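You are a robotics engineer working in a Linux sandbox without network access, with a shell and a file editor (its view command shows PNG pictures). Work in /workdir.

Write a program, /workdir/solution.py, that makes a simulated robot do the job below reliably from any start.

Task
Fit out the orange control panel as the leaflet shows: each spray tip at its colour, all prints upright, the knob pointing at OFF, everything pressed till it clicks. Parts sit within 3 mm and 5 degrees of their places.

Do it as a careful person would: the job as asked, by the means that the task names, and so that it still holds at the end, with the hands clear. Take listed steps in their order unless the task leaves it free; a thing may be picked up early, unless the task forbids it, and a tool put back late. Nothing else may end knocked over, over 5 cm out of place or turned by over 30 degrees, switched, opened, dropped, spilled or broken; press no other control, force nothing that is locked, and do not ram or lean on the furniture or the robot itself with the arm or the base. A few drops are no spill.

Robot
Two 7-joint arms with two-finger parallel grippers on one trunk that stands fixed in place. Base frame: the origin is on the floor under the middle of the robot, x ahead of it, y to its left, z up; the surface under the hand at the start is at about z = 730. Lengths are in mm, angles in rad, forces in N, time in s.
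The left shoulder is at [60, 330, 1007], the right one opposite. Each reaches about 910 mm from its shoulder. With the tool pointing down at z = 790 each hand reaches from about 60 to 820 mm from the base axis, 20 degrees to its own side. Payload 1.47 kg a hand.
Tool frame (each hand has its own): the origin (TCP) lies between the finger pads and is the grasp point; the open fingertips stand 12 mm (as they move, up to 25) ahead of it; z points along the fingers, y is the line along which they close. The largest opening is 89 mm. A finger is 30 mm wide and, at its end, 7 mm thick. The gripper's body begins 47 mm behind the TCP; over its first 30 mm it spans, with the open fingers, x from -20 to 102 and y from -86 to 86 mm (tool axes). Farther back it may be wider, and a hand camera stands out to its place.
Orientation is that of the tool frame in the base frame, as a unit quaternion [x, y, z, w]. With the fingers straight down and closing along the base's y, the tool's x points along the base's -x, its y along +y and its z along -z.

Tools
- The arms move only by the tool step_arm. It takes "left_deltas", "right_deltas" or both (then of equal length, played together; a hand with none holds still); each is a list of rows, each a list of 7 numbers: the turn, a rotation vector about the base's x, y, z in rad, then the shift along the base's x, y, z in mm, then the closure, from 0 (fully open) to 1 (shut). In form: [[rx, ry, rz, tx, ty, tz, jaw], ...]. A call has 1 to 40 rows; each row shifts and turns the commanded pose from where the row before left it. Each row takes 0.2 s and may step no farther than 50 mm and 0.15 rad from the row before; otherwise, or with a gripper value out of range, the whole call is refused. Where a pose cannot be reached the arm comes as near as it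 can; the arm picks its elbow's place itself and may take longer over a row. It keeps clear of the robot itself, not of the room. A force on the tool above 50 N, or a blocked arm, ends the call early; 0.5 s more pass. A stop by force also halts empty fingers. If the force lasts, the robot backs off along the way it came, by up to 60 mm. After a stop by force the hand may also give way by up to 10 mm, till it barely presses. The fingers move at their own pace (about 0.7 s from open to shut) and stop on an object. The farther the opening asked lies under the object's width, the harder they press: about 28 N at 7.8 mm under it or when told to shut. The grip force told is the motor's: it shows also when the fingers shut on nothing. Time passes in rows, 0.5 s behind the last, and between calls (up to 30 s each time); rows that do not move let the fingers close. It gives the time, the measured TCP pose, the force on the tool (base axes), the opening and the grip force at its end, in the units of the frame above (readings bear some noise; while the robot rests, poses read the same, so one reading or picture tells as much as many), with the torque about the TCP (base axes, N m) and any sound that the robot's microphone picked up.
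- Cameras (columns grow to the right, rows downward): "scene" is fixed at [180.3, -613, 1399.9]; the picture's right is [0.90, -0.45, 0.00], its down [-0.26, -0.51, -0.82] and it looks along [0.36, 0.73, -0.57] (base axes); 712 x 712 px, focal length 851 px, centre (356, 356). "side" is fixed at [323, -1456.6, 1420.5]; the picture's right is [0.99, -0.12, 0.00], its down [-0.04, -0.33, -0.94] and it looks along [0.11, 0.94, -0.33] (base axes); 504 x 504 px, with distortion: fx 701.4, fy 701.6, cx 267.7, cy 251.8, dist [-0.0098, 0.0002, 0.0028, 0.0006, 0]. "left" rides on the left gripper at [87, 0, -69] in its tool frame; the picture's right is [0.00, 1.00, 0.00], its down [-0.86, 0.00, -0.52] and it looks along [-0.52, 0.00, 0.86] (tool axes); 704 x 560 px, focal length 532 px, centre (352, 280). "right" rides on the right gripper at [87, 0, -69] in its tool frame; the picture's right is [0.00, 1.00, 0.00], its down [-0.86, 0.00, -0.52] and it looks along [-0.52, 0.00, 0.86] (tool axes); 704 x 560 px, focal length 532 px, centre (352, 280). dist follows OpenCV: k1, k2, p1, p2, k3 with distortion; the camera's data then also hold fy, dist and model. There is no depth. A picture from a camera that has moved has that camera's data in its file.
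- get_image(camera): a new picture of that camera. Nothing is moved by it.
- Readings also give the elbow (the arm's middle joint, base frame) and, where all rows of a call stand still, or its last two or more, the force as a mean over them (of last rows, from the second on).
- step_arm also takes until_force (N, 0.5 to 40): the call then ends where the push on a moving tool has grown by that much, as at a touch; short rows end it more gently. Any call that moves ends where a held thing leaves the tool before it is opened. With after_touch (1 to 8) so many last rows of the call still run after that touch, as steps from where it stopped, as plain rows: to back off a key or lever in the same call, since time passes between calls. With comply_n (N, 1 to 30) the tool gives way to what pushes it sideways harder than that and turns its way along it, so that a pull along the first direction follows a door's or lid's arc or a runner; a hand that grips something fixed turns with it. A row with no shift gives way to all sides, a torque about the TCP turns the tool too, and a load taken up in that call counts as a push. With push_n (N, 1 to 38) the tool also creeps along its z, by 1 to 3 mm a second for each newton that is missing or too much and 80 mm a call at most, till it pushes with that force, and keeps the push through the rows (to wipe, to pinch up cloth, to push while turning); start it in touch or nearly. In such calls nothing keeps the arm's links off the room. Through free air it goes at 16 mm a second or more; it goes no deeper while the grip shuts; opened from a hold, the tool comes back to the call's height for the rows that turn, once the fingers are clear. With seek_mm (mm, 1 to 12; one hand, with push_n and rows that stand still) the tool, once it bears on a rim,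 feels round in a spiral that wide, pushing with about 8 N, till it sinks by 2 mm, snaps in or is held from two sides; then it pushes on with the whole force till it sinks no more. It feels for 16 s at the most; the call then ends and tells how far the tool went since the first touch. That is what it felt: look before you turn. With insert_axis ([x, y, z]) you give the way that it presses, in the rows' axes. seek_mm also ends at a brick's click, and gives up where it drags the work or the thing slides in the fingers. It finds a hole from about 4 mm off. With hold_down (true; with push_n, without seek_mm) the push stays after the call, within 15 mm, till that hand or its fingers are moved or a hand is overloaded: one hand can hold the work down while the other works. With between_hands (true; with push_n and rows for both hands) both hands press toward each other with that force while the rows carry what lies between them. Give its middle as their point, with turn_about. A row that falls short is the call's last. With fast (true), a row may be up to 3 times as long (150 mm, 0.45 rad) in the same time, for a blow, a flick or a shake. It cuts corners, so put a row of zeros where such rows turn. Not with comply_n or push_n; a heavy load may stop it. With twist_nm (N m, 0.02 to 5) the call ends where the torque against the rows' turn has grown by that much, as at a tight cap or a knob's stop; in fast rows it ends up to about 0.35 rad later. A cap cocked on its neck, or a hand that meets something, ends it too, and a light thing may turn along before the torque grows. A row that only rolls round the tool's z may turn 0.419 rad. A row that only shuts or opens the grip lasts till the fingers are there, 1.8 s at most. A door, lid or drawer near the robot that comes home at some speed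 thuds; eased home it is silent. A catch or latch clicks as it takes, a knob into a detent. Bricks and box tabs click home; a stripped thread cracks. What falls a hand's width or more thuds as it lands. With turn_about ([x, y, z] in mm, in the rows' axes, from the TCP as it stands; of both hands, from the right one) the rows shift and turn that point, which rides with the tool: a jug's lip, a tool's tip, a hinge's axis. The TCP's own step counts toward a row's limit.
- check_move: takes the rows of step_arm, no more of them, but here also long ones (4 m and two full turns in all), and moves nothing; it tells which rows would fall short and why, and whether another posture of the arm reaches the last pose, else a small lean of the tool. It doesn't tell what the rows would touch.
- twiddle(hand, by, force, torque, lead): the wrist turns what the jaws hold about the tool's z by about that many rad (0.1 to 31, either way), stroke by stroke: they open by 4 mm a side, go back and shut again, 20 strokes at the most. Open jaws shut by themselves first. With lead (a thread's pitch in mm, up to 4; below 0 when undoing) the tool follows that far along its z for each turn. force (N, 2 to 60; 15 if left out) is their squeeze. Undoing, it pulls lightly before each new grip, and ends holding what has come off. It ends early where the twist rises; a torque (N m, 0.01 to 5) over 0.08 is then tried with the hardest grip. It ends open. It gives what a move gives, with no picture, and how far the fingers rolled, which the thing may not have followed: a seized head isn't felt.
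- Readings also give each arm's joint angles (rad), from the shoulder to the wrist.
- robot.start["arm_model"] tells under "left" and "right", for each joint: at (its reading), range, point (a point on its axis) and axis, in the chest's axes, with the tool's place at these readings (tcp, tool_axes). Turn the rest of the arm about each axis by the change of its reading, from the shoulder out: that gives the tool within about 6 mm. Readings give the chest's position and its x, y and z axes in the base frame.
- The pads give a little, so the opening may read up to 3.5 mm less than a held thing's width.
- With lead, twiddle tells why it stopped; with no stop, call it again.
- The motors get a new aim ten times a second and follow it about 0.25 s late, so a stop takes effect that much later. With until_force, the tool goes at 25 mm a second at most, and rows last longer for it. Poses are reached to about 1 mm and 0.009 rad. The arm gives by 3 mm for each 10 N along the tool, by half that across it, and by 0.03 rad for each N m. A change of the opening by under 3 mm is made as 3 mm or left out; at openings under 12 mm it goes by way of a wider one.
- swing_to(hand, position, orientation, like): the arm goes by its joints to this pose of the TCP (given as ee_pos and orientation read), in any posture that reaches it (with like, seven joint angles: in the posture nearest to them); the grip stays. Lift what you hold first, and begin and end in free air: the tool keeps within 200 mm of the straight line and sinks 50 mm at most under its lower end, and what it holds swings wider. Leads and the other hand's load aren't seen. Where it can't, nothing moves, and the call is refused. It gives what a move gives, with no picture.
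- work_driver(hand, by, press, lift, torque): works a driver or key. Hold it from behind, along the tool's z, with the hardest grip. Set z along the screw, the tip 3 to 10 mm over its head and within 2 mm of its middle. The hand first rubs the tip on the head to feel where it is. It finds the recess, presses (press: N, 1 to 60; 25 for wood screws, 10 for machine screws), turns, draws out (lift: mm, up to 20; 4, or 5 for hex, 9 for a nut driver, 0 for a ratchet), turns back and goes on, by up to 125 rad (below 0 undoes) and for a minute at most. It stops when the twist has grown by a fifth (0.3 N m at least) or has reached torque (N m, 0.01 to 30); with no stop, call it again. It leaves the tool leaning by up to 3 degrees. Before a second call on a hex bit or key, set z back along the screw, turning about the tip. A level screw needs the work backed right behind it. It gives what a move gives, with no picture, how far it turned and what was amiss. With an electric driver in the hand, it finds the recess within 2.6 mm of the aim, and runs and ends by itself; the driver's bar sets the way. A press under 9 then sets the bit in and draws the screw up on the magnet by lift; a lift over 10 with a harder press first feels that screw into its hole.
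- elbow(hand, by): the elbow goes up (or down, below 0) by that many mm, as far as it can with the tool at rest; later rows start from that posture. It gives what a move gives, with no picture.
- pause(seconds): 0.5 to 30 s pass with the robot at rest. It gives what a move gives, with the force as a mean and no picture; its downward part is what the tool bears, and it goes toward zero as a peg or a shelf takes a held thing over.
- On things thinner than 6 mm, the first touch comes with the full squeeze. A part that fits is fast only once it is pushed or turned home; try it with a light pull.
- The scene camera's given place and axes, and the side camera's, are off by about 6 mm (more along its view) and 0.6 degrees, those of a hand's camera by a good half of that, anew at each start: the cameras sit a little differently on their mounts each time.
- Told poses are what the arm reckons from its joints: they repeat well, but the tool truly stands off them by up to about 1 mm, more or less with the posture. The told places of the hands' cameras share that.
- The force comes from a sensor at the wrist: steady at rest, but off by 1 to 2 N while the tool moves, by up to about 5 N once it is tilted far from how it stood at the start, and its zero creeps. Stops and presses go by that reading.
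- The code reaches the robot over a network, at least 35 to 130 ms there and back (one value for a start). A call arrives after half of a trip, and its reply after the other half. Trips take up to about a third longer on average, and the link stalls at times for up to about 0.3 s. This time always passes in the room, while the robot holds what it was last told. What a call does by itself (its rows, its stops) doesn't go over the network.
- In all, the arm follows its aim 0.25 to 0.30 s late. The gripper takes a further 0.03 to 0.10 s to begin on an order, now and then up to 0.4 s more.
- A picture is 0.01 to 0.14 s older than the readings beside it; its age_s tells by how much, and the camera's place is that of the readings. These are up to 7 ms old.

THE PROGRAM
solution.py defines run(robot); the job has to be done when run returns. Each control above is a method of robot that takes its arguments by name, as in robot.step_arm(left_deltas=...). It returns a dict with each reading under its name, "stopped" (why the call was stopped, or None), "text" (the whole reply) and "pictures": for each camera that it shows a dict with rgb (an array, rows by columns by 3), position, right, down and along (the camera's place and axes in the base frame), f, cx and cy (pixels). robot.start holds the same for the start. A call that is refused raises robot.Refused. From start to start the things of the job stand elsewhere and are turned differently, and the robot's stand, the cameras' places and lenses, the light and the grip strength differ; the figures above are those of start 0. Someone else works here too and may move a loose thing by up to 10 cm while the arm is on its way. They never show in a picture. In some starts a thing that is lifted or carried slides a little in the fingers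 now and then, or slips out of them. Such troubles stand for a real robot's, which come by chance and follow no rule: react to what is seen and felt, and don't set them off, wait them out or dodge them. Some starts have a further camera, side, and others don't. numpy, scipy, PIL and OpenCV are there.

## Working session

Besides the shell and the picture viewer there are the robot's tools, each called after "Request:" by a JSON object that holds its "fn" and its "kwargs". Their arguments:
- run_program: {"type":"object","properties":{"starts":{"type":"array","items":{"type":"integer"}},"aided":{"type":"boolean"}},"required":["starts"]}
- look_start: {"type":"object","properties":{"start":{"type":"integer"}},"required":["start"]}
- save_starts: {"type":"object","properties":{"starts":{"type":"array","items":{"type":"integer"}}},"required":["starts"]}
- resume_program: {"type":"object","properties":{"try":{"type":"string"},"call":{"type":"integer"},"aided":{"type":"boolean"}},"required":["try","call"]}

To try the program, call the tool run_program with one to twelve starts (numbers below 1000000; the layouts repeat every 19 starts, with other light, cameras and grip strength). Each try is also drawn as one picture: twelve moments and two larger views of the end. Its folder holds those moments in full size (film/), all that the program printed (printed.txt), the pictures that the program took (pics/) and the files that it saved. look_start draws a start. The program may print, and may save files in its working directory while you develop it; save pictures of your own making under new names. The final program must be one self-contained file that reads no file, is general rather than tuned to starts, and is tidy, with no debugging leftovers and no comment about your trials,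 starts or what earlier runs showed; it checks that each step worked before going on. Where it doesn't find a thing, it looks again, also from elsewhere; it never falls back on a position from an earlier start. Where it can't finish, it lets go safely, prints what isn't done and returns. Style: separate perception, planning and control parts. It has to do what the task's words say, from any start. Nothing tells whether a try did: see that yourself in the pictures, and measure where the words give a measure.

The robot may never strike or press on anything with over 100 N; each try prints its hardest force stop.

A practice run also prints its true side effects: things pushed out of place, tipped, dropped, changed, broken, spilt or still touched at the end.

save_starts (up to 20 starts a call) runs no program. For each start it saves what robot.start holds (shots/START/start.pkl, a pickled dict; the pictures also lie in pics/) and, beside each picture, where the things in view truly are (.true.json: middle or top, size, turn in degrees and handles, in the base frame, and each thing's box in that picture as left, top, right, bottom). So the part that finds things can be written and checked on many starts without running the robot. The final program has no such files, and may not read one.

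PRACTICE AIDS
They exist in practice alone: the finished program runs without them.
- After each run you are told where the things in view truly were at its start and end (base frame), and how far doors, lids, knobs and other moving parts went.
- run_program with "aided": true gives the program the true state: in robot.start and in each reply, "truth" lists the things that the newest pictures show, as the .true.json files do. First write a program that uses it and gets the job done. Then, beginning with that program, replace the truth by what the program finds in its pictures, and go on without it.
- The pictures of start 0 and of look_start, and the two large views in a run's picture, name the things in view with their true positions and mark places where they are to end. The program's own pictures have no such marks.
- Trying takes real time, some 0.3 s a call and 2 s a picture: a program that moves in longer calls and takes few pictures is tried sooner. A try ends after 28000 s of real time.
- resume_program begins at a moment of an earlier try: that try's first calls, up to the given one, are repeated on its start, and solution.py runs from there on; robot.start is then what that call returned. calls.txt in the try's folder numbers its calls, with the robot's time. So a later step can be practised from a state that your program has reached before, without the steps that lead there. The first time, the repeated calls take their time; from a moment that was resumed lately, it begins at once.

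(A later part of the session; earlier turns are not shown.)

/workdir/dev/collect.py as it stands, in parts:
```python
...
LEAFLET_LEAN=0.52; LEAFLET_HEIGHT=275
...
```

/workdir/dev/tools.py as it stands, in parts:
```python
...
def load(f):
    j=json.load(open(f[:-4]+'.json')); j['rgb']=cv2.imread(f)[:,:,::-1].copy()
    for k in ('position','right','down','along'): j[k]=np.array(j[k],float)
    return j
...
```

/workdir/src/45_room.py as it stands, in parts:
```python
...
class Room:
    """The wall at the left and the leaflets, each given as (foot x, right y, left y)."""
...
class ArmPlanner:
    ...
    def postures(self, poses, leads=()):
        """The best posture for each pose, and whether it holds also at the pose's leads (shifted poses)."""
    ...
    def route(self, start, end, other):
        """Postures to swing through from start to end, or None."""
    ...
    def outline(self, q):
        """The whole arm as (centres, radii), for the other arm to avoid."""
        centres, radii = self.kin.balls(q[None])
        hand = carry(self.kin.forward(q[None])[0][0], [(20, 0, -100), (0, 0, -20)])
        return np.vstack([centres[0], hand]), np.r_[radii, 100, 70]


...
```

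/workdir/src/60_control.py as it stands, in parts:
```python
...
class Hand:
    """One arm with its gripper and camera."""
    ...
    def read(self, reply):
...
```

View /workdir/tmp/m1.jpg

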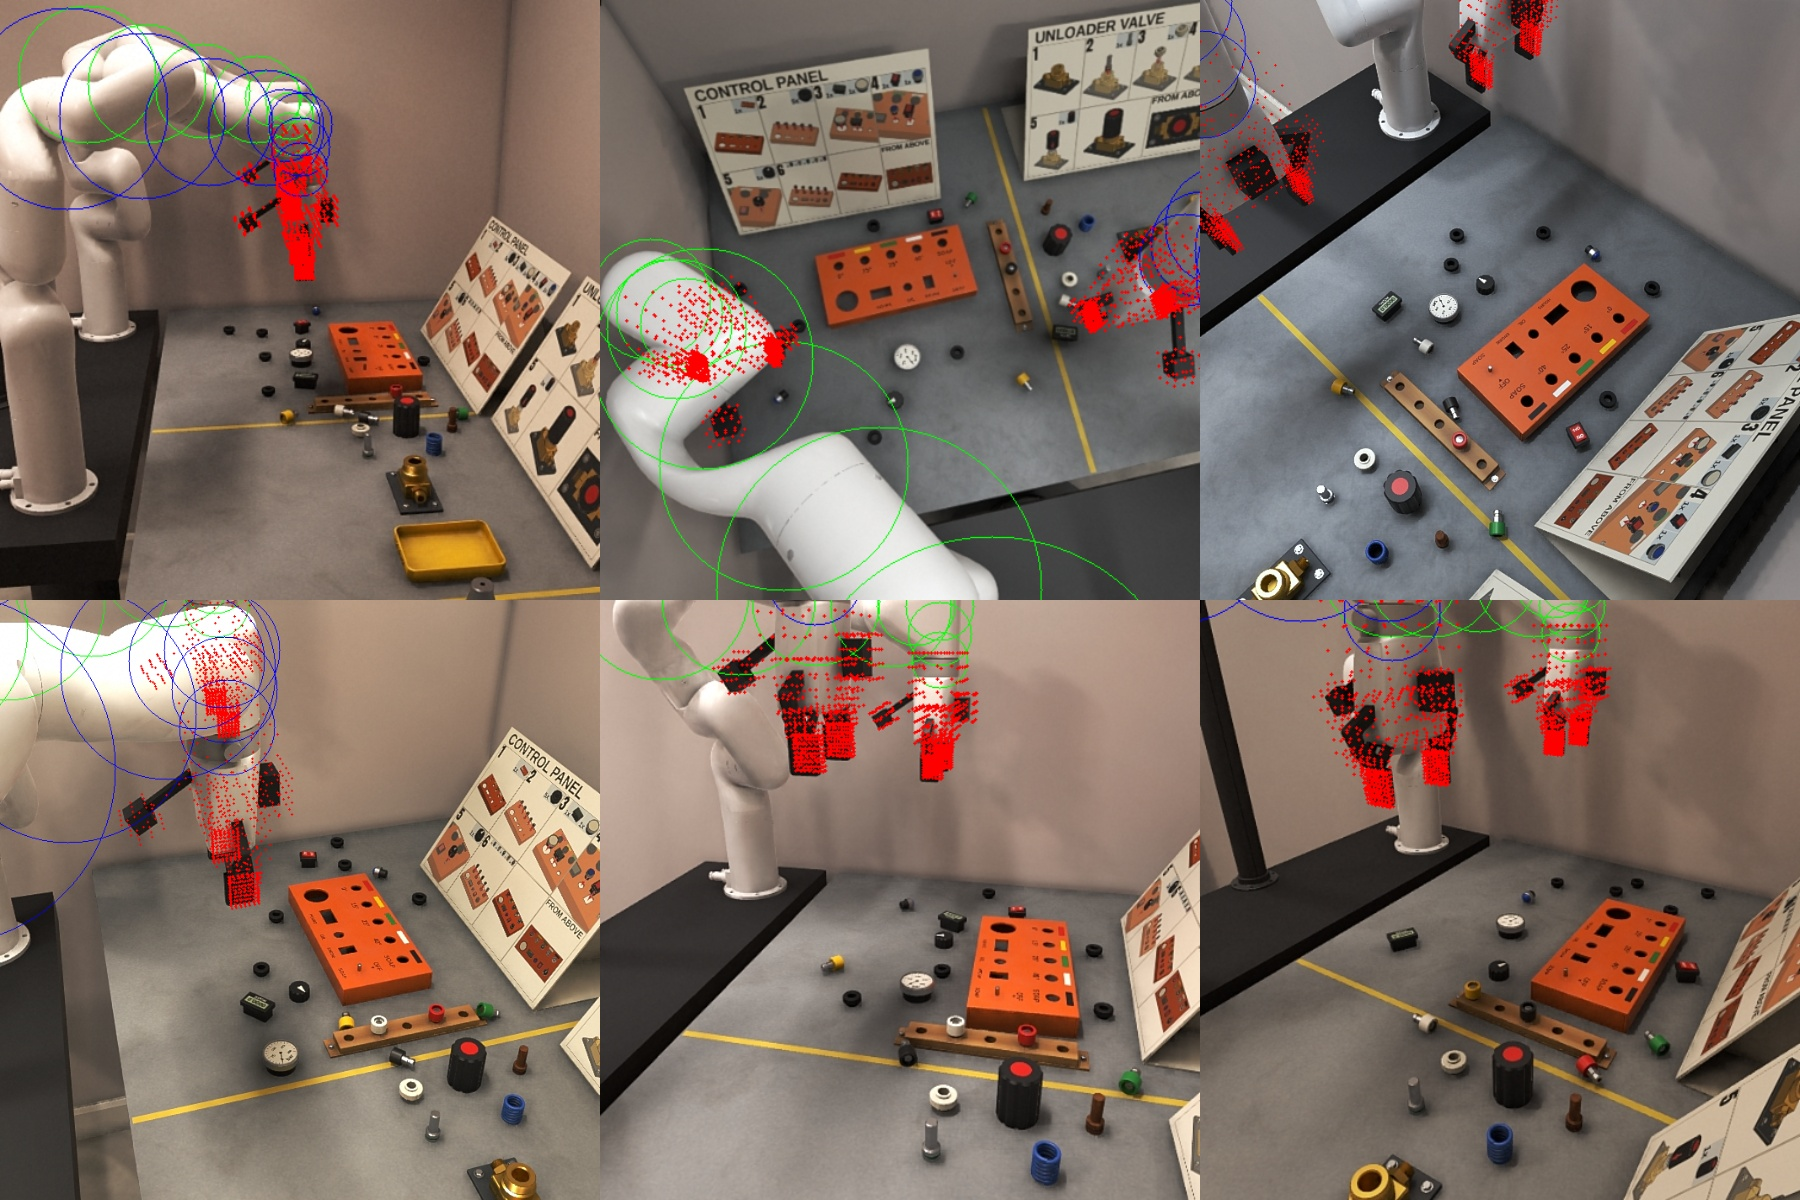

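```bash
cd /workdir; ls -la . src dev runs; wc -l src/* dev/*; cat src/10_geometry.py src/40_kinematics.py
```

```text
.:
total 56
drwxr-xr-x  9 agent agent  4096 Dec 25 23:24 .
drwxr-xr-x 22 root  root   4096 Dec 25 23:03 ..
drwxr-xr-x  2 agent agent  4096 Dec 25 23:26 dev
drwxr-xr-x  2 agent agent  4096 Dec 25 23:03 pics
drwxr-xr-x  8 agent agent  4096 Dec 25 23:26 runs
drwxr-xr-x 21 agent agent  4096 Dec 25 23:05 shots
-rw-r--r--  1 agent agent 19627 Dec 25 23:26 solution.py
drwxr-xr-x  2 agent agent  4096 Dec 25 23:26 src
drwxr-xr-x  3 agent agent  4096 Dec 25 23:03 start0
drwxr-xr-x  2 agent agent  4096 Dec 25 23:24 tmp

dev:
total 24
drwxr-xr-x 2 agent agent 4096 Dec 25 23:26 .
drwxr-xr-x 9 agent agent 4096 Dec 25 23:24 ..
-rw-r--r-- 1 agent agent 1649 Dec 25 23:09 base.py
-rw-r--r-- 1 agent agent 1869 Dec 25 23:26 collect.py
-rw-r--r-- 1 agent agent 2996 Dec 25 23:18 kin0.py
-rw-r--r-- 1 agent agent 1433 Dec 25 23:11 tools.py

runs:
total 32
drwxr-xr-x 8 agent agent 4096 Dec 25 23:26 .
drwxr-xr-x 9 agent agent 4096 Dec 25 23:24 ..
drwxr-xr-x 4 agent agent 4096 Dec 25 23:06 002_start0
drwxr-xr-x 4 agent agent 4096 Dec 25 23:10 003_start0
drwxr-xr-x 4 agent agent 4096 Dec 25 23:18 004_start0
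drwxr-xr-x 4 agent agent 4096 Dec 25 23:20 005_start0
drwxr-xr-x 4 agent agent 4096 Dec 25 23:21 006_start0
drwxr-xr-x 4 agent agent 4096 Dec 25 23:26 007_start15

src:
total 32
drwxr-xr-x 2 agent agent 4096 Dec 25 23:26 .
drwxr-xr-x 9 agent agent 4096 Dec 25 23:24 ..
-rw-r--r-- 1 agent agent 2174 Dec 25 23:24 10_geometry.py
-rw-r--r-- 1 agent agent 5580 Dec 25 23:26 40_kinematics.py
-rw-r--r-- 1 agent agent 6243 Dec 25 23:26 45_room.py
-rw-r--r-- 1 agent agent 3761 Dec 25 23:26 60_control.py
   82 src/10_geometry.py
  103 src/40_kinematics.py
  134 src/45_room.py
   87 src/60_control.py
   36 dev/base.py
   40 dev/collect.py
   51 dev/kin0.py
   24 dev/tools.py
  557 total
"""Fit out the orange control panel in the leaflet's order.

Sections: geometry, the things of the job, perception, planning, control, the job.
Lengths are in mm, angles in rad, forces in N. Poses are 4 x 4 matrices.
"""
import itertools
from dataclasses import dataclass, field

import cv2
import numpy as np
from scipy import ndimage
from scipy.spatial.transform import Rotation

# =============================================================================
# Geometry
# =============================================================================

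UP = np.array([0.0, 0.0, 1.0])


def unit(v):
    v = np.asarray(v, float)
    return v / np.maximum(np.linalg.norm(v, axis=-1, keepdims=True), 1e-9)


def wrap(angle):
    return (angle + np.pi) % (2 * np.pi) - np.pi


def frame(rotation=np.eye(3), position=(0, 0, 0)):
    pose = np.eye(4)
    pose[:3, :3] = rotation
    pose[:3, 3] = position
    return pose


def shift(x=0.0, y=0.0, z=0.0):
    return frame(position=(x, y, z))


def turn(x=0.0, y=0.0, z=0.0):
    return frame(Rotation.from_rotvec([x, y, z]).as_matrix())


def inverse(pose):
    return frame(pose[:3, :3].T, -pose[:3, :3].T @ pose[:3, 3])


def carry(pose, points):
    """Points of a frame, expressed in the frame's parent."""
    return np.asarray(points, float) @ pose[:3, :3].T + pose[:3, 3]


def moved(pose, step):
    """The pose, shifted along its parent's axes."""
    return frame(pose[:3, :3], pose[:3, 3] + step)


def turn_between(start, end):
    """Rotation vector, in the parent's axes, from one pose to another."""
    return Rotation.from_matrix(end[:3, :3] @ start[:3, :3].T).as_rotvec()


def heading(pose, axis=0):
    return float(np.arctan2(pose[1, axis], pose[0, axis]))


def gap_xy(a, b):
    return float(np.linalg.norm(a[:2, 3] - b[:2, 3]))


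TOOL_DOWN = turn(y=np.pi)
TABLE_Z = 730.0
CAMERA_MOUNT = frame(np.array([[0, 1, 0], [-0.8557, 0, -0.5175], [-0.5175, 0, 0.8557]]).T, (87, 0, -69))
FULL_OPENING = 88.8


def fingertip_reach(opening):
    """How far the fingertips stand ahead of the TCP; the linkage swings them forward as it shuts."""
    return float(np.sqrt(55.0 ** 2 - (opening / 2 - 8.6) ** 2) - 30.2)


# =============================================================================
# Planning
# =============================================================================


def box_points(xs, ys, zs, spacing):
    """Points on the surface of a box."""
    axes = [np.linspace(a, b, max(2, int(np.ceil(abs(b - a) / spacing)) + 1)) for a, b in (xs, ys, zs)]
    grid = np.stack(np.meshgrid(*axes, indexing="ij"), -1)
    skin = np.ones(grid.shape[:3], bool)
    skin[1:-1, 1:-1, 1:-1] = False
    return grid[skin]


def gripper_points(opening):
    """Outline of a hand in its tool frame: (points on the fingers, points on the rest)."""
    half, tip = opening / 2, fingertip_reach(opening)
    finger = np.vstack([box_points((-15, 15), (half, half + 7), (tip - 36, tip), 5),
                        box_points((-10, 10), (half + 13, half + 13.5), (tip - 36, tip - 13), 6)])
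    linkage = np.vstack([box_points((-15, 15), (half, half + 20), (tip - 48, tip - 35), 11),
                         box_points((-10, 10), (half + 20, half + 32), (tip - 62, tip - 48), 12),
                         box_points((-10, 10), (half + 32, half + 44), (tip - 85, tip - 62), 12)])
    mirror = np.array([1, -1, 1])
    rest = np.vstack([linkage, linkage * mirror,
                      box_points((-28, 28), (-54, 54), (-95, -45), 18),
                      box_points((-38, 38), (-54, 54), (-180, -95), 28),
                      box_points((-60, -30), (-24, 24), (-118, -76), 15),
                      carry(CAMERA_MOUNT, box_points((-16, 16), (-15, 15), (-29, 1), 15)),
                      np.linspace((38, 0, -125), (80, 0, -95), 4)])
    return np.vstack([finger, finger * mirror]), rest


class Kinematics:
    """One arm's joints, from the model that the robot reports."""

    LIMIT_MARGIN = np.array([0.3, 0.2, 0.3, 0.33, 0.4, 0.2, 0.42])
    SWIVELS = (0.0, 0.35, -0.35, 0.75, -0.75)

    def __init__(self, model, chest):
        self.zero = np.array(model["at"], float)
        self.limits = np.array(model["range"], float)
        self.points = np.array(model["point"], float) + chest
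        self.axes = unit(model["axis"])
        self.skews = np.array([np.cross(np.eye(3), axis) for axis in self.axes])
        self.tool = frame(Rotation.from_matrix(np.array(model["tool_axes"]).T).as_matrix(),
                          np.array(model["tcp"]) + chest)
        self.shoulder = self.points[0]

    def forward(self, q):
        """Tool poses, joint points and joint axes for rows of joint angles."""
        rot = np.tile(np.eye(3), (len(q), 1, 1))
        offset = np.zeros((len(q), 3))
        points, axes = [], []
        for i, skew in enumerate(self.skews):
            points.append(rot @ self.points[i] + offset)
            axes.append(rot @ self.axes[i])
            angle = (q[:, i] - self.zero[i])[:, None, None]
            rot = rot @ (np.eye(3) + np.sin(angle) * skew + (1 - np.cos(angle)) * (skew @ skew))
            offset = points[-1] - rot @ self.points[i]
        poses = np.tile(np.eye(4), (len(q), 1, 1))
        poses[:, :3, :3] = rot @ self.tool[:3, :3]
        poses[:, :3, 3] = rot @ self.tool[:3, 3] + offset
        return poses, np.stack(points, 1), np.stack(axes, 1)

    def solve(self, poses, seeds, rounds=30):
        """Joint angles near the seeds, with the third joint held, and whether each is usable."""
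        q = np.array(seeds, float)
        for _ in range(rounds):
            now, points, axes = self.forward(q)
            spin = Rotation.from_matrix(poses[:, :3, :3] @ now[:, :3, :3].transpose(0, 2, 1)).as_rotvec()
            error = np.hstack([(poses[:, :3, 3] - now[:, :3, 3]) / 300, spin])
            jac = np.concatenate([np.cross(axes, now[:, None, :3, 3] - points) / 300, axes], 2)
            jac[:, 2] = 0
            step = jac @ np.linalg.solve(jac.transpose(0, 2, 1) @ jac + 4e-4 * np.eye(6), error[..., None])
            step = step[..., 0]
            q += step * np.minimum(1, 0.4 / np.abs(step).max(1, keepdims=True).clip(1e-9))
            q[:, 6] = wrap(q[:, 6])
        slack = np.minimum(q - self.limits[:, 0], self.limits[:, 1] - q)
        stretch = np.linalg.norm(points[:, 4] - self.shoulder, axis=1)
        return q, (np.abs(error).max(1) < 2e-3) & (slack > self.LIMIT_MARGIN).all(1) & (stretch < 638)

    def seeds(self, poses, swivel):
        """Elbow-up starting guesses."""
        q = np.tile([0, 0.3, swivel, 1.7, 0, 1.0, 0], (len(poses), 1)).astype(float)
        wrist = poses[:, :3, 3] - 247 * poses[:, :3, 2] - self.shoulder
        q[:, 0] = np.arctan2(wrist[:, 1], wrist[:, 0]) * np.sign(self.axes[0, 2]) - swivel
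        now, _, axes = self.forward(q)
        spin = Rotation.from_matrix(poses[:, :3, :3] @ now[:, :3, :3].transpose(0, 2, 1)).as_quat()
        q[:, 6] = wrap(2 * np.arctan2(spin[:, 2], spin[:, 3]) * np.sign(axes[:, 6, 2]))
        return q

    def balls(self, q):
        """Spheres that enclose the arm from the elbow to the flange: (centres, radii)."""
        poses, points, axes = self.forward(q)
        elbow, wrist, flange = points[:, 3], points[:, 4], poses[:, :3, 3] - 170 * poses[:, :3, 2]
        knuckle = poses[:, :3, 3] - 247 * poses[:, :3, 2]
        near, far = (2 * elbow + wrist) / 3, (elbow + 2 * wrist) / 3
        centres = [elbow - 30 * axes[:, 3], elbow + 65 * axes[:, 3], near + 25 * axes[:, 3],
                   far + 35 * axes[:, 5], wrist + 60 * axes[:, 5], wrist,
                   (wrist + knuckle) / 2, knuckle, (knuckle + flange) / 2, flange]
        return np.stack(centres, 1), np.array([80, 75, 90, 85, 62, 62, 60, 55, 52, 48.0])
```

```bash
cd /workdir; cat src/45_room.py src/60_control.py dev/collect.py dev/tools.py
```

```text
@dataclass
class Solid:
    """A box, or a cylinder along z, centred on its pose."""
    pose: np.ndarray
    half: tuple
    is_round: bool = False

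    def distance(self, points):
        local = (points - self.pose[:3, 3]) @ self.pose[:3, :3]
        if self.is_round:
            out = np.stack([np.hypot(local[..., 0], local[..., 1]) - self.half[0],
                            np.abs(local[..., 2]) - self.half[2]], -1)
        else:
            out = np.abs(local) - self.half
        return np.linalg.norm(np.maximum(out, 0), axis=-1) + np.minimum(out.max(-1), 0)


@dataclass
class Room:
    """The wall at the left and the leaflets, each given as (foot x, right y, left y)."""
    wall_y: float = 490.0
    leaflets: list = field(default_factory=lambda: [(750.0, -900.0, 900.0)])

    def distance(self, points):
        x, y, z = points[..., 0], points[..., 1], points[..., 2] - TABLE_Z
        nearest = self.wall_y - y
        for foot, right, left in self.leaflets:
            ahead = (foot - x) * np.cos(LEAFLET_LEAN) + z * np.sin(LEAFLET_LEAN)
            nearest = np.minimum(nearest, np.maximum.reduce([ahead, right - y, y - left, z - LEAFLET_HEIGHT]))
        return nearest


def spread(poses, points):
    """The points of a frame at each of several poses."""
    return np.einsum("nij,pj->npi", poses[:, :3, :3], points) + poses[:, None, :3, 3]


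def clearance(points, solids):
    """For each row of points, the least distance to any solid."""
    least = np.full(len(points), np.inf)
    middle = (points.min(1) + points.max(1)) / 2
    extent = np.linalg.norm(points.max(1) - middle, axis=1)
    for solid in solids:
        near = solid.distance(middle) - extent < 25
        if near.any():
            least[near] = np.minimum(least[near], solid.distance(points[near]).min(1))
    return least


class ArmPlanner:
    """Postures and joint-space routes of one arm that keep off the room and the other arm."""

    ARM_MARGIN = 12.0
    HAND = np.vstack(gripper_points(FULL_OPENING))[::5]

    def __init__(self, kinematics, room):
        self.kin = kinematics
        self.room = room
        side = np.sign(kinematics.shoulder[1])
        self.rest_pose = shift(340, 300 if side > 0 else -400, 1050) @ turn(z=-1.3 * side) @ TOOL_DOWN

    def arm_room(self, q):
        centres, radii = self.kin.balls(q)
        return (np.minimum(self.room.distance(centres), centres[..., 2] - TABLE_Z - 45) - radii).min(1)

    def postures(self, poses, leads=()):
        """The best posture for each pose, and whether it holds also at the pose's leads (shifted poses)."""
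        poses = np.asarray(poses, float).reshape(-1, 4, 4)
        best, found = np.zeros((len(poses), 7)), np.zeros(len(poses), bool)
        knuckle = poses[:, :3, 3] - 247 * poses[:, :3, 2]
        open_ = np.linalg.norm(knuckle - self.kin.shoulder, axis=1) < 715
        for swivel in self.kin.SWIVELS:
            rows = np.flatnonzero(open_ & ~found)
            if not len(rows):
                break
            q, good = self.kin.solve(poses[rows], self.kin.seeds(poses[rows], swivel))
            good &= self.arm_room(q) > self.ARM_MARGIN
            for lead in leads:
                if good.any():
                    there, fine = self.kin.solve(lead[rows[good]], q[good], rounds=10)
                    smooth = np.abs(there - q[good]).max(1) < 0.9
                    good[good] = fine & smooth & (self.arm_room(there) > self.ARM_MARGIN)
            best[rows[good]], found[rows[good]] = q[good], True
        return best, found

    def free_way(self, start, end, other):
        """Is the straight way in joint space clear? `other` is the other arm as (centres, radii)."""
        q = np.linspace(start, end, 25)
        hand = spread(self.kin.forward(q)[0], self.HAND)
        centres, radii = self.kin.balls(q)
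        apart = np.linalg.norm(centres[:, :, None] - other[0], axis=-1) - radii[:, None] - other[1]
        hand_apart = np.linalg.norm(hand[:, :, None] - other[0], axis=-1) - other[1]
        tests = ((self.arm_room(q), 8), (self.room.distance(hand).min(1), 25),
                 (hand[..., 2].min(1) - TABLE_Z, 115), (apart.min((1, 2)), 20), (hand_apart.min((1, 2)), 30))
        return all(value.min() >= min(wanted, value[0] - 4, value[-1] - 4) for value, wanted in tests)

    def route(self, start, end, other):
        """Postures to swing through from start to end, or None."""
        if self.free_way(start, end, other):
            return [end]
        ends = self.kin.forward(np.array([start, end]))[0][:, :3, 3]
        rest = self.rest_pose[:3, 3]
        spots = [(min(p[0], 520), np.clip(p[1], -400, self.room.wall_y - 220), 1000) for p in (ends.mean(0), *ends)]
        stops = [moved(turn(z=yaw) @ TOOL_DOWN, spot) for spot in spots + [rest]
                 for yaw in np.arange(-3, 3.1, 0.75)]
        q, found = self.postures(stops)
        q = sorted(q[found], key=lambda via: np.abs(via - start).max() + np.abs(via - end).max())
        firsts = [via for via in q if self.free_way(start, via, other)]
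        lasts = [via for via in q if self.free_way(via, end, other)]
        for first, last in sorted(itertools.product(firsts, lasts), key=lambda pair: np.abs(pair[0] - pair[1]).max()):
            if first is last:
                return [first, end]
            if self.free_way(first, last, other):
                return [first, last, end]
        return None

    def outline(self, q):
        """The whole arm as (centres, radii), for the other arm to avoid."""
        centres, radii = self.kin.balls(q[None])
        hand = carry(self.kin.forward(q[None])[0][0], [(20, 0, -100), (0, 0, -20)])
        return np.vstack([centres[0], hand]), np.r_[radii, 100, 70]


def viewing_poses(target, distance, slants, yaws):
    """Tool poses whose camera looks at the target, slanted from the vertical by each of the slants."""
    camera_ahead = CAMERA_MOUNT @ shift(z=distance)
    lean = np.arctan2(-CAMERA_MOUNT[0, 2], CAMERA_MOUNT[2, 2])
    poses = []
    for slant, yaw in itertools.product(slants, yaws):
        tool = turn(z=yaw) @ turn(y=lean - slant) @ TOOL_DOWN
        poses.append(moved(tool, np.asarray(target, float) - (tool @ camera_ahead)[:3, 3]))
    return np.array(poses)


# =============================================================================
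# Control
# =============================================================================


class Setback(Exception):
    """A step did not work; the job looks again and retries."""


class Hand:
    """One arm with its gripper and camera."""

    def __init__(self, robot, name, room):
        self.robot, self.name = robot, name
        self.kin = Kinematics(robot.start["arm_model"][name], np.array(robot.start["chest position"], float))
        self.planner = ArmPlanner(self.kin, room)
        self.mount_error = np.eye(4)
        self.other = None
        self.closure = 0.0
        self.sounds = []
        self.read(robot.start)
        self.aim = self.pose.copy()

    def read(self, reply):
        def reading(key):
            return np.array(reply[f"{self.name}_{key}"], float)
        self.pose = frame(Rotation.from_quat(reading("orientation")).as_matrix(), reading("ee_pos"))
        self.joints = reading("joint angles")
        self.force = reading("mean force" if f"{self.name}_mean force" in reply else "wrist_force")
        self.opening = float(reading("opening"))
        self.squeeze = float(reading("gripper_force"))
        self.stopped = reply.get("stopped")
        self.text = reply["text"]
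        if "heard" in reply:
            self.sounds.append(str(reply["heard"]))

    def step(self, rows, **options):
        self.read(self.robot.step_arm(**{f"{self.name}_deltas": rows}, **options))
        if self.stopped or "out of reach" in self.text or {"push_n", "comply_n"} & set(options):
            self.aim = self.pose.copy()

    def rows_to(self, goal, pace):
        spin, way = turn_between(self.aim, goal), goal[:3, 3] - self.aim[:3, 3]
        count = int(np.clip(np.ceil(max(np.linalg.norm(way) / pace, np.linalg.norm(spin) / 0.12)), 1, 38))
        return [[*(spin / count).tolist(), *(way / count).tolist(), self.closure]] * count

    def still(self, count=1):
        return [[0.0] * 6 + [self.closure]] * count

    def line(self, goal, pace=30.0, until_force=None):
        """Go straight to the goal; False if something stopped the hand on the way."""
        rows = self.rows_to(goal, pace)
        self.aim = goal.copy()
        if until_force:
            self.step(rows, until_force=until_force)
        else:
            self.step(rows + self.still())
        return not self.stopped

    def rest(self):
        self.step(self.still(2))

    def set_opening(self, opening):
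        self.closure = float(np.clip(1 - (opening - 0.5) / FULL_OPENING, 0, 1)) if opening > 0 else 1.0
        self.step(self.still(2))

    def swing(self, goal, posture):
        """Go by the joints to a pose in free air."""
        route = self.planner.route(self.joints, posture, self.other.planner.outline(self.other.joints))
        if route is None:
            raise Setback(f"the {self.name} arm has no clear way")
        for q in route:
            stop = goal if q is route[-1] else self.kin.forward(q[None])[0][0]
            try:
                self.read(self.robot.swing_to(hand=self.name, position=stop[:3, 3].tolist(), like=q.tolist(),
                                              orientation=Rotation.from_matrix(stop[:3, :3]).as_quat().tolist()))
            except self.robot.Refused as refusal:
                raise Setback(f"the {self.name} arm can't swing there: {refusal}") from refusal
            self.aim = self.pose.copy()
            if self.stopped:
                raise Setback(f"the {self.name} arm was stopped: {self.stopped}")

    def park(self):
        goal = self.planner.rest_pose
        if np.linalg.norm(goal[:3, 3] - self.pose[:3, 3]) > 20:
            self.swing(goal, self.planner.postures(goal)[0][0])

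import pickle,time
LEAFLET_LEAN=0.52; LEAFLET_HEIGHT=275
def run(robot):
    room=Room()
    L=Hand(robot,'left',room); R=Hand(robot,'right',room); L.other=R;R.other=L
    log=[]
    truth={}
    def note(rep):
        for t in rep.get('truth') or []: truth[(t['name'],tuple(t['centre']))]=t
    note(robot.start)
    def pic(h,tag):
        h.rest()
        rep=robot.get_image(camera=h.name); note(rep)
        log.append(dict(tag=tag,hand=h.name,pose=h.pose.copy(),q=h.joints,opening=h.opening,pic=rep['pictures'][h.name]))
    def look(h,t,d,slants,yaws,tag):
        P=viewing_poses(t,d,slants,yaws); q,ok=h.planner.postures(P)
        ok&=room.distance(spread(P,h.planner.HAND)).min(1)>25
        if not ok.any(): print('no view',h.name,t,tag); return
        i=np.flatnonzero(ok)[0]
        try: h.swing(P[i],q[i])
        except Setback as e: print(e); return
        if np.abs(h.joints-q[i]).max()>0.2: print('posture',np.round(q[i],2),h.joints)
        pic(h,tag)
    pan=[t for t in truth.values() if t['name']=='control panel'][0]
    c=np.array([*pan['centre'][:2],764.])
    L.park(); R.park()
    for h,ys in ((R,(-170,30)),(L,(230,400))):
        yaws=(0,0.4,0.8,1.2) if h is R else (-0.0,0.9,-0.9,1.3,-1.3)
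        for k,y in enumerate(ys):
            for x in (370,550,730)[::1 if k==0 else -1]:
                look(h,[x,y,740],340,(0.0,0.2,0.4,0.55,0.7),yaws,'survey')
        for yaw,sl,d in ((0,0.45,290),(1.57,0.35,290),(-1.57,0.6,290),(2.6,0.5,260),(-2.6,0.75,260)):
            look(h,c,d,(sl,sl+0.15,sl+0.3,sl+0.45),(yaw,yaw+0.4,yaw-0.4),'panel')
        look(h,[330,100,730],250,(0.3,),(0,0.8,-0.8),'fingers')
        for o in (55,25,0):
            h.set_opening(o); pic(h,'fingers')
        h.set_opening(89)
        h.park()
    pickle.dump(dict(log=log,truth=list(truth.values())),open('log.pkl','wb'))
    print(len(log),h.text[-200:])
import numpy as np, cv2, json
def load(f):
    j=json.load(open(f[:-4]+'.json')); j['rgb']=cv2.imread(f)[:,:,::-1].copy()
    for k in ('position','right','down','along'): j[k]=np.array(j[k],float)
    return j
def proj(c,P):
    d=np.asarray(P,float)-c['position']; z=d@c['along']
    return np.stack([c['cx']+c['f']*(d@c['right'])/z,c['cy']+c['f']*(d@c['down'])/z],-1)
def rect(c,o,ex,ey,xr,yr,s,grid=10,gamma=1.0):
    xs=np.arange(xr[0],xr[1],1/s); ys=np.arange(yr[1],yr[0],-1/s)
    P=np.asarray(o,float)+xs[None,:,None]*np.asarray(ex,float)+ys[:,None,None]*np.asarray(ey,float)
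    uv=proj(c,P).astype(np.float32)-0.5
    src=(255*(c['rgb'][:,:,::-1]/255.)**gamma).astype(np.uint8)
    im=cv2.remap(src,uv[...,0],uv[...,1],cv2.INTER_CUBIC)
    if grid:
        ov=im.copy()
        for x in range(int(np.ceil(xr[0]/grid))*grid,int(xr[1]),grid):
            u=int(round((x-xr[0])*s)); cv2.line(ov,(u,0),(u,im.shape[0]),(0,255,0),1); 
        for y in range(int(np.ceil(yr[0]/grid))*grid,int(yr[1]),grid):
            v=int(round((yr[1]-y)*s)); cv2.line(ov,(0,v),(im.shape[1],v),(0,255,0),1)
        im=cv2.addWeighted(im,0.75,ov,0.25,0)
        for x in range(int(np.ceil(xr[0]/grid))*grid,int(xr[1]),grid): cv2.putText(im,str(x),(int((x-xr[0])*s)+1,10),0,0.35,(0,255,255),1)
        for y in range(int(np.ceil(yr[0]/grid))*grid,int(yr[1]),grid): cv2.putText(im,str(y),(1,int((yr[1]-y)*s)-1),0,0.35,(0,255,255),1)
    return im
```

```bash
cd /workdir; cat > tmp/dbg.py <<'EOF'
import pickle,sys,numpy as np,time
src=''.join(open('src/'+f).read() for f in ['10_geometry.py','40_kinematics.py','45_room.py','60_control.py'])
exec(src); LEAFLET_LEAN=0.52; LEAFLET_HEIGHT=275
class Rb: pass
np.set_printoptions(precision=2,suppress=True,linewidth=160)
for s in range(19):
    rb=Rb(); rb.start=pickle.load(open(f'shots/{s}/start.pkl','rb'))
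    room=Room()
    L=Hand(rb,'left',room); R=Hand(rb,'right',room)
    print(s,L.pose[:3,3],L.joints,rb.start['left_elbow'],R.pose[:3,3],R.joints, rb.start['chest position'])
    for h,o in ((L,R),(R,L)):
        q,ok=h.planner.postures(h.planner.rest_pose)
        t=time.time()
        r=h.planner.route(h.joints,q[0],o.planner.outline(o.joints))
        print('   ',h.name,ok,q[0],None if r is None else len(r),round(time.time()-t,2))
EOF
python tmp/dbg.py
```

```text
0 [479.5 385.9 991.8] [-1.08 -0.27  0.87  2.15  0.22  1.18  2.83] [74.1, 270.9, 1298.1] [461.6 -35.  990. ] [ 0.36  0.08  0.29  1.88 -0.03  1.18 -2.49] [0.1, -0.0, 1007.0]
    left [ True] [-0.4  -0.74  0.35  2.38  0.23  1.47  1.68] 1 0.0
    right [ True] [-0.24 -0.66  0.    2.38  0.    1.42  1.6 ] 1 0.0
1 [ 379.7  426.8 1095.2] [-0.58 -0.5   0.21  2.13  0.1   1.5   2.74] [-13.0, 269.9, 1289.2] [ 497.4   22.9 1055.1] [ 0.43  0.31  0.31  1.41 -0.09  1.44 -2.4 ] [-0.2, 0.0, 1007.1]
    left [ True] [-0.4  -0.74  0.35  2.38  0.23  1.47  1.68] 1 0.0
    right [ True] [-0.25 -0.66  0.    2.38  0.    1.42  1.6 ] 1 0.0
2 [ 410.1  305.4 1030.1] [-0.76 -0.58  0.65  2.26  0.35  1.36  2.88] [-8.0, 221.0, 1274.8] [ 383.8  -79.  1094.7] [ 0.76 -0.23 -0.09  1.92 -0.02  1.46 -2.46] [-0.0, -0.2, 1007.0]
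    left [ True] [-0.4  -0.74  0.35  2.39  0.23  1.47  1.68] 1 0.0
    right [ True] [-0.24 -0.66  0.    2.38 -0.    1.42  1.6 ] 1 0.0
3 [ 438.8  303.8 1005.3] [-1.01 -0.57  0.89  2.24  0.45  1.31  2.81] [25.9, 197.9, 1271.1] [ 383.3  -79.  1085.5] [ 0.76 -0.23 -0.09  1.95 -0.02  1.43 -2.46] [-0.1, -0.2, 1006.9]
    left [ True] [-0.4  -0.74  0.35  2.38  0.23  1.47  1.68] 1 0.0
    right [ True] [-0.24 -0.66  0.    2.38  0.    1.42  1.6 ] 1 0.0
4 [ 454.4  373.8 1064.7] [-1.1  -0.44  0.8   2.04  0.32  1.43  2.74] [53.1, 231.8, 1288.0] [ 387.8  -54.7 1085.3] [ 0.63 -0.17  0.06  1.89  0.01  1.43 -2.45] [0.0, -0.1, 1007.0]
    left [ True] [-0.4  -0.74  0.35  2.39  0.23  1.47  1.68] 1 0.0
    right [ True] [-0.24 -0.66  0.    2.38 -0.    1.42  1.6 ] 1 0.0
5 [470.2 253.6 988.3] [ 0.7  -0.21 -0.47  2.18 -0.11  1.15 -2.87] [63.0, 359.0, 1303.0] [ 446.9 -121.2  989.1] [ 0.64 -0.11 -0.14  2.1  -0.02  1.15 -2.63] [0.1, 0.0, 1007.0]
    left [ True] [-0.4  -0.74  0.35  2.39  0.23  1.47  1.68] 2 0.21
    right [ True] [-0.25 -0.66  0.    2.38  0.    1.42  1.6 ] 1 0.0
6 [ 385.4  257.1 1055.4] [ 0.25 -0.5  -0.02  2.25 -0.01  1.38 -2.91] [-30.9, 354.0, 1289.1] [ 461.8  -28.7 1054.9] [ 0.43  0.08  0.23  1.7  -0.02  1.37 -2.48] [0.1, 0.0, 1006.7]
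    left [ True] [-0.4  -0.74  0.35  2.38  0.24  1.47  1.68] 1 0.0
    right [ True] [-0.25 -0.66  0.    2.38  0.    1.42  1.6 ] 1 0.0
7 [ 432.7  473.2 1032.8] [-1.16 -0.36  0.68  2.12  0.23  1.31  2.57] [65.0, 258.0, 1295.9] [ 389.5  -41.4 1050.4] [ 0.63 -0.14  0.08  1.96  0.01  1.33 -2.43] [-0.2, 0.1, 1007.0]
    left [ True] [-0.4  -0.74  0.35  2.38  0.23  1.47  1.68] 1 0.0
    right [ True] [-0.24 -0.66  0.    2.38 -0.    1.42  1.6 ] 1 0.0
8 [ 429.1  316.6 1023.8] [-0.99 -0.59  0.82  2.22  0.43  1.37  2.79] [20.1, 197.8, 1270.8] [ 509.9  -49.1 1021.7] [ 0.09  0.2   0.52  1.67 -0.1   1.3  -2.51] [0.1, -0.3, 1007.0]
    left [ True] [-0.4  -0.74  0.35  2.39  0.23  1.47  1.68] 1 0.0
    right [ True] [-0.24 -0.66  0.    2.38 -0.    1.42  1.6 ] 1 0.0
9 [ 523.1  408.  1053.6] [-0.21 -0.03  0.04  1.83  0.    1.35  2.97] [101.9, 337.2, 1301.9] [ 462.3  -29.6 1013.7] [ 0.42  0.09  0.23  1.81 -0.02  1.25 -2.48] [0.0, -0.0, 1006.9]
    left [ True] [-0.4  -0.74  0.35  2.38  0.23  1.47  1.68] 1 0.0
    right [ True] [-0.25 -0.66  0.    2.38 -0.    1.42  1.6 ] 1 0.0
10 [ 418.3  264.3 1015.5] [ 0.35 -0.39 -0.15  2.28 -0.06  1.25 -2.9 ] [4.1, 359.0, 1298.0] [ 390.5  -28.3 1045.9] [ 0.67 -0.11  0.07  1.93  0.01  1.32 -2.41] [-0.1, -0.1, 1007.0]
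    left [ True] [-0.4  -0.74  0.35  2.39  0.23  1.47  1.68] 1 0.0
    right [ True] [-0.24 -0.66  0.    2.38 -0.    1.42  1.6 ] 1 0.0
11 [ 381.1  262.4 1075. ] [ 0.15 -0.51  0.04  2.21  0.02  1.44 -2.96] [-37.0, 342.1, 1288.3] [ 372.1 -121.1 1077.8] [ 1.07 -0.38 -0.39  2.07 -0.14  1.43 -2.42] [0.0, -0.1, 1007.0]
    left [ True] [-0.4  -0.74  0.35  2.39  0.23  1.47  1.68] 1 0.0
    right [ True] [-0.24 -0.66  0.    2.38 -0.    1.42  1.6 ] 1 0.0
12 [ 465.7  394.2 1065.3] [-1.37 -0.48  0.97  1.99  0.39  1.45  2.63] [79.9, 214.0, 1280.0] [ 389.1  -47.5 1059.3] [ 0.63 -0.16  0.07  1.95  0.01  1.35 -2.44] [0.2, 0.1, 1007.1]
    left [ True] [-0.4  -0.74  0.35  2.39  0.24  1.47  1.68] 1 0.0
    right [ True] [-0.25 -0.66  0.    2.38  0.    1.42  1.6 ] 1 0.0
13 [ 456.4  378.5 1087.6] [-1.17 -0.44  0.83  1.96  0.32  1.49  2.72] [58.9, 229.0, 1287.0] [ 456.2  -79.4 1031.5] [ 0.47 -0.04  0.09  1.89  0.    1.28 -2.58] [0.2, 0.1, 1006.8]
    left [ True] [-0.4  -0.74  0.35  2.39  0.24  1.47  1.68] 1 0.0
    right [ True] [-0.25 -0.66  0.    2.38  0.    1.42  1.6 ] 1 0.0
14 [ 444.7  295.8 1025.5] [ 0.37 -0.32 -0.24  2.19 -0.08  1.27 -2.98] [22.9, 357.0, 1301.1] [ 447.4 -118.4 1052.1] [ 0.75 -0.13 -0.23  1.94 -0.03  1.33 -2.62] [0.2, 0.2, 1007.1]
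    left [ True] [-0.4  -0.74  0.35  2.39  0.24  1.47  1.68] 1 0.0
    right [ True] [-0.25 -0.66  0.    2.38 -0.    1.42  1.6 ] 1 0.0
15 [ 497.5  375.3 1008.8] [ 1.22  1.15 -2.    1.96  1.01  1.78  2.25] [193.9, 103.0, 1146.0] [ 490.6 -101.2 1050.4] [ 0.31  0.03  0.18  1.77 -0.01  1.35 -2.65] [0.2, 0.0, 1007.0]
    left [ True] [-0.4  -0.74  0.35  2.39  0.24  1.47  1.68] None 0.21
    right [ True] [-0.25 -0.66  0.    2.38 -0.    1.42  1.6 ] 1 0.0
16 [ 477.6  320.7 1067.7] [ 1.35  1.11 -2.13  1.88  0.93  1.89  2.37] [158.0, 96.2, 1161.9] [ 372.1 -122.  1081.9] [ 1.06 -0.38 -0.38  2.06 -0.14  1.44 -2.42] [0.1, -0.1, 1007.0]
    left [ True] [-0.4  -0.74  0.35  2.39  0.24  1.47  1.68] None 0.21
    right [ True] [-0.24 -0.66  0.    2.38  0.    1.42  1.6 ] 1 0.0
17 [ 490.9  424.5 1088.6] [-1.51 -0.33  1.1   1.82  0.3   1.48  2.68] [102.1, 254.0, 1291.8] [ 387.7  -55.2 1052.8] [ 0.62 -0.18  0.07  1.98  0.01  1.33 -2.45] [-0.1, 0.1, 1007.0]
    left [ True] [-0.4  -0.74  0.35  2.38  0.23  1.47  1.68] 1 0.0
    right [ True] [-0.25 -0.66  0.    2.38 -0.    1.42  1.6 ] 1 0.0
18 [ 482.9  379.3 1001.9] [-0.93 -0.23  0.74  2.12  0.17  1.2   2.88] [69.9, 285.2, 1300.9] [ 381.2  -88.4 1061.2] [ 0.79 -0.27 -0.13  2.04 -0.03  1.36 -2.47] [-0.1, 0.0, 1007.0]
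    left [ True] [-0.4  -0.74  0.35  2.38  0.23  1.47  1.68] 1 0.0
    right [ True] [-0.25 -0.66  0.    2.38 -0.    1.42  1.6 ] 1 0.0
```

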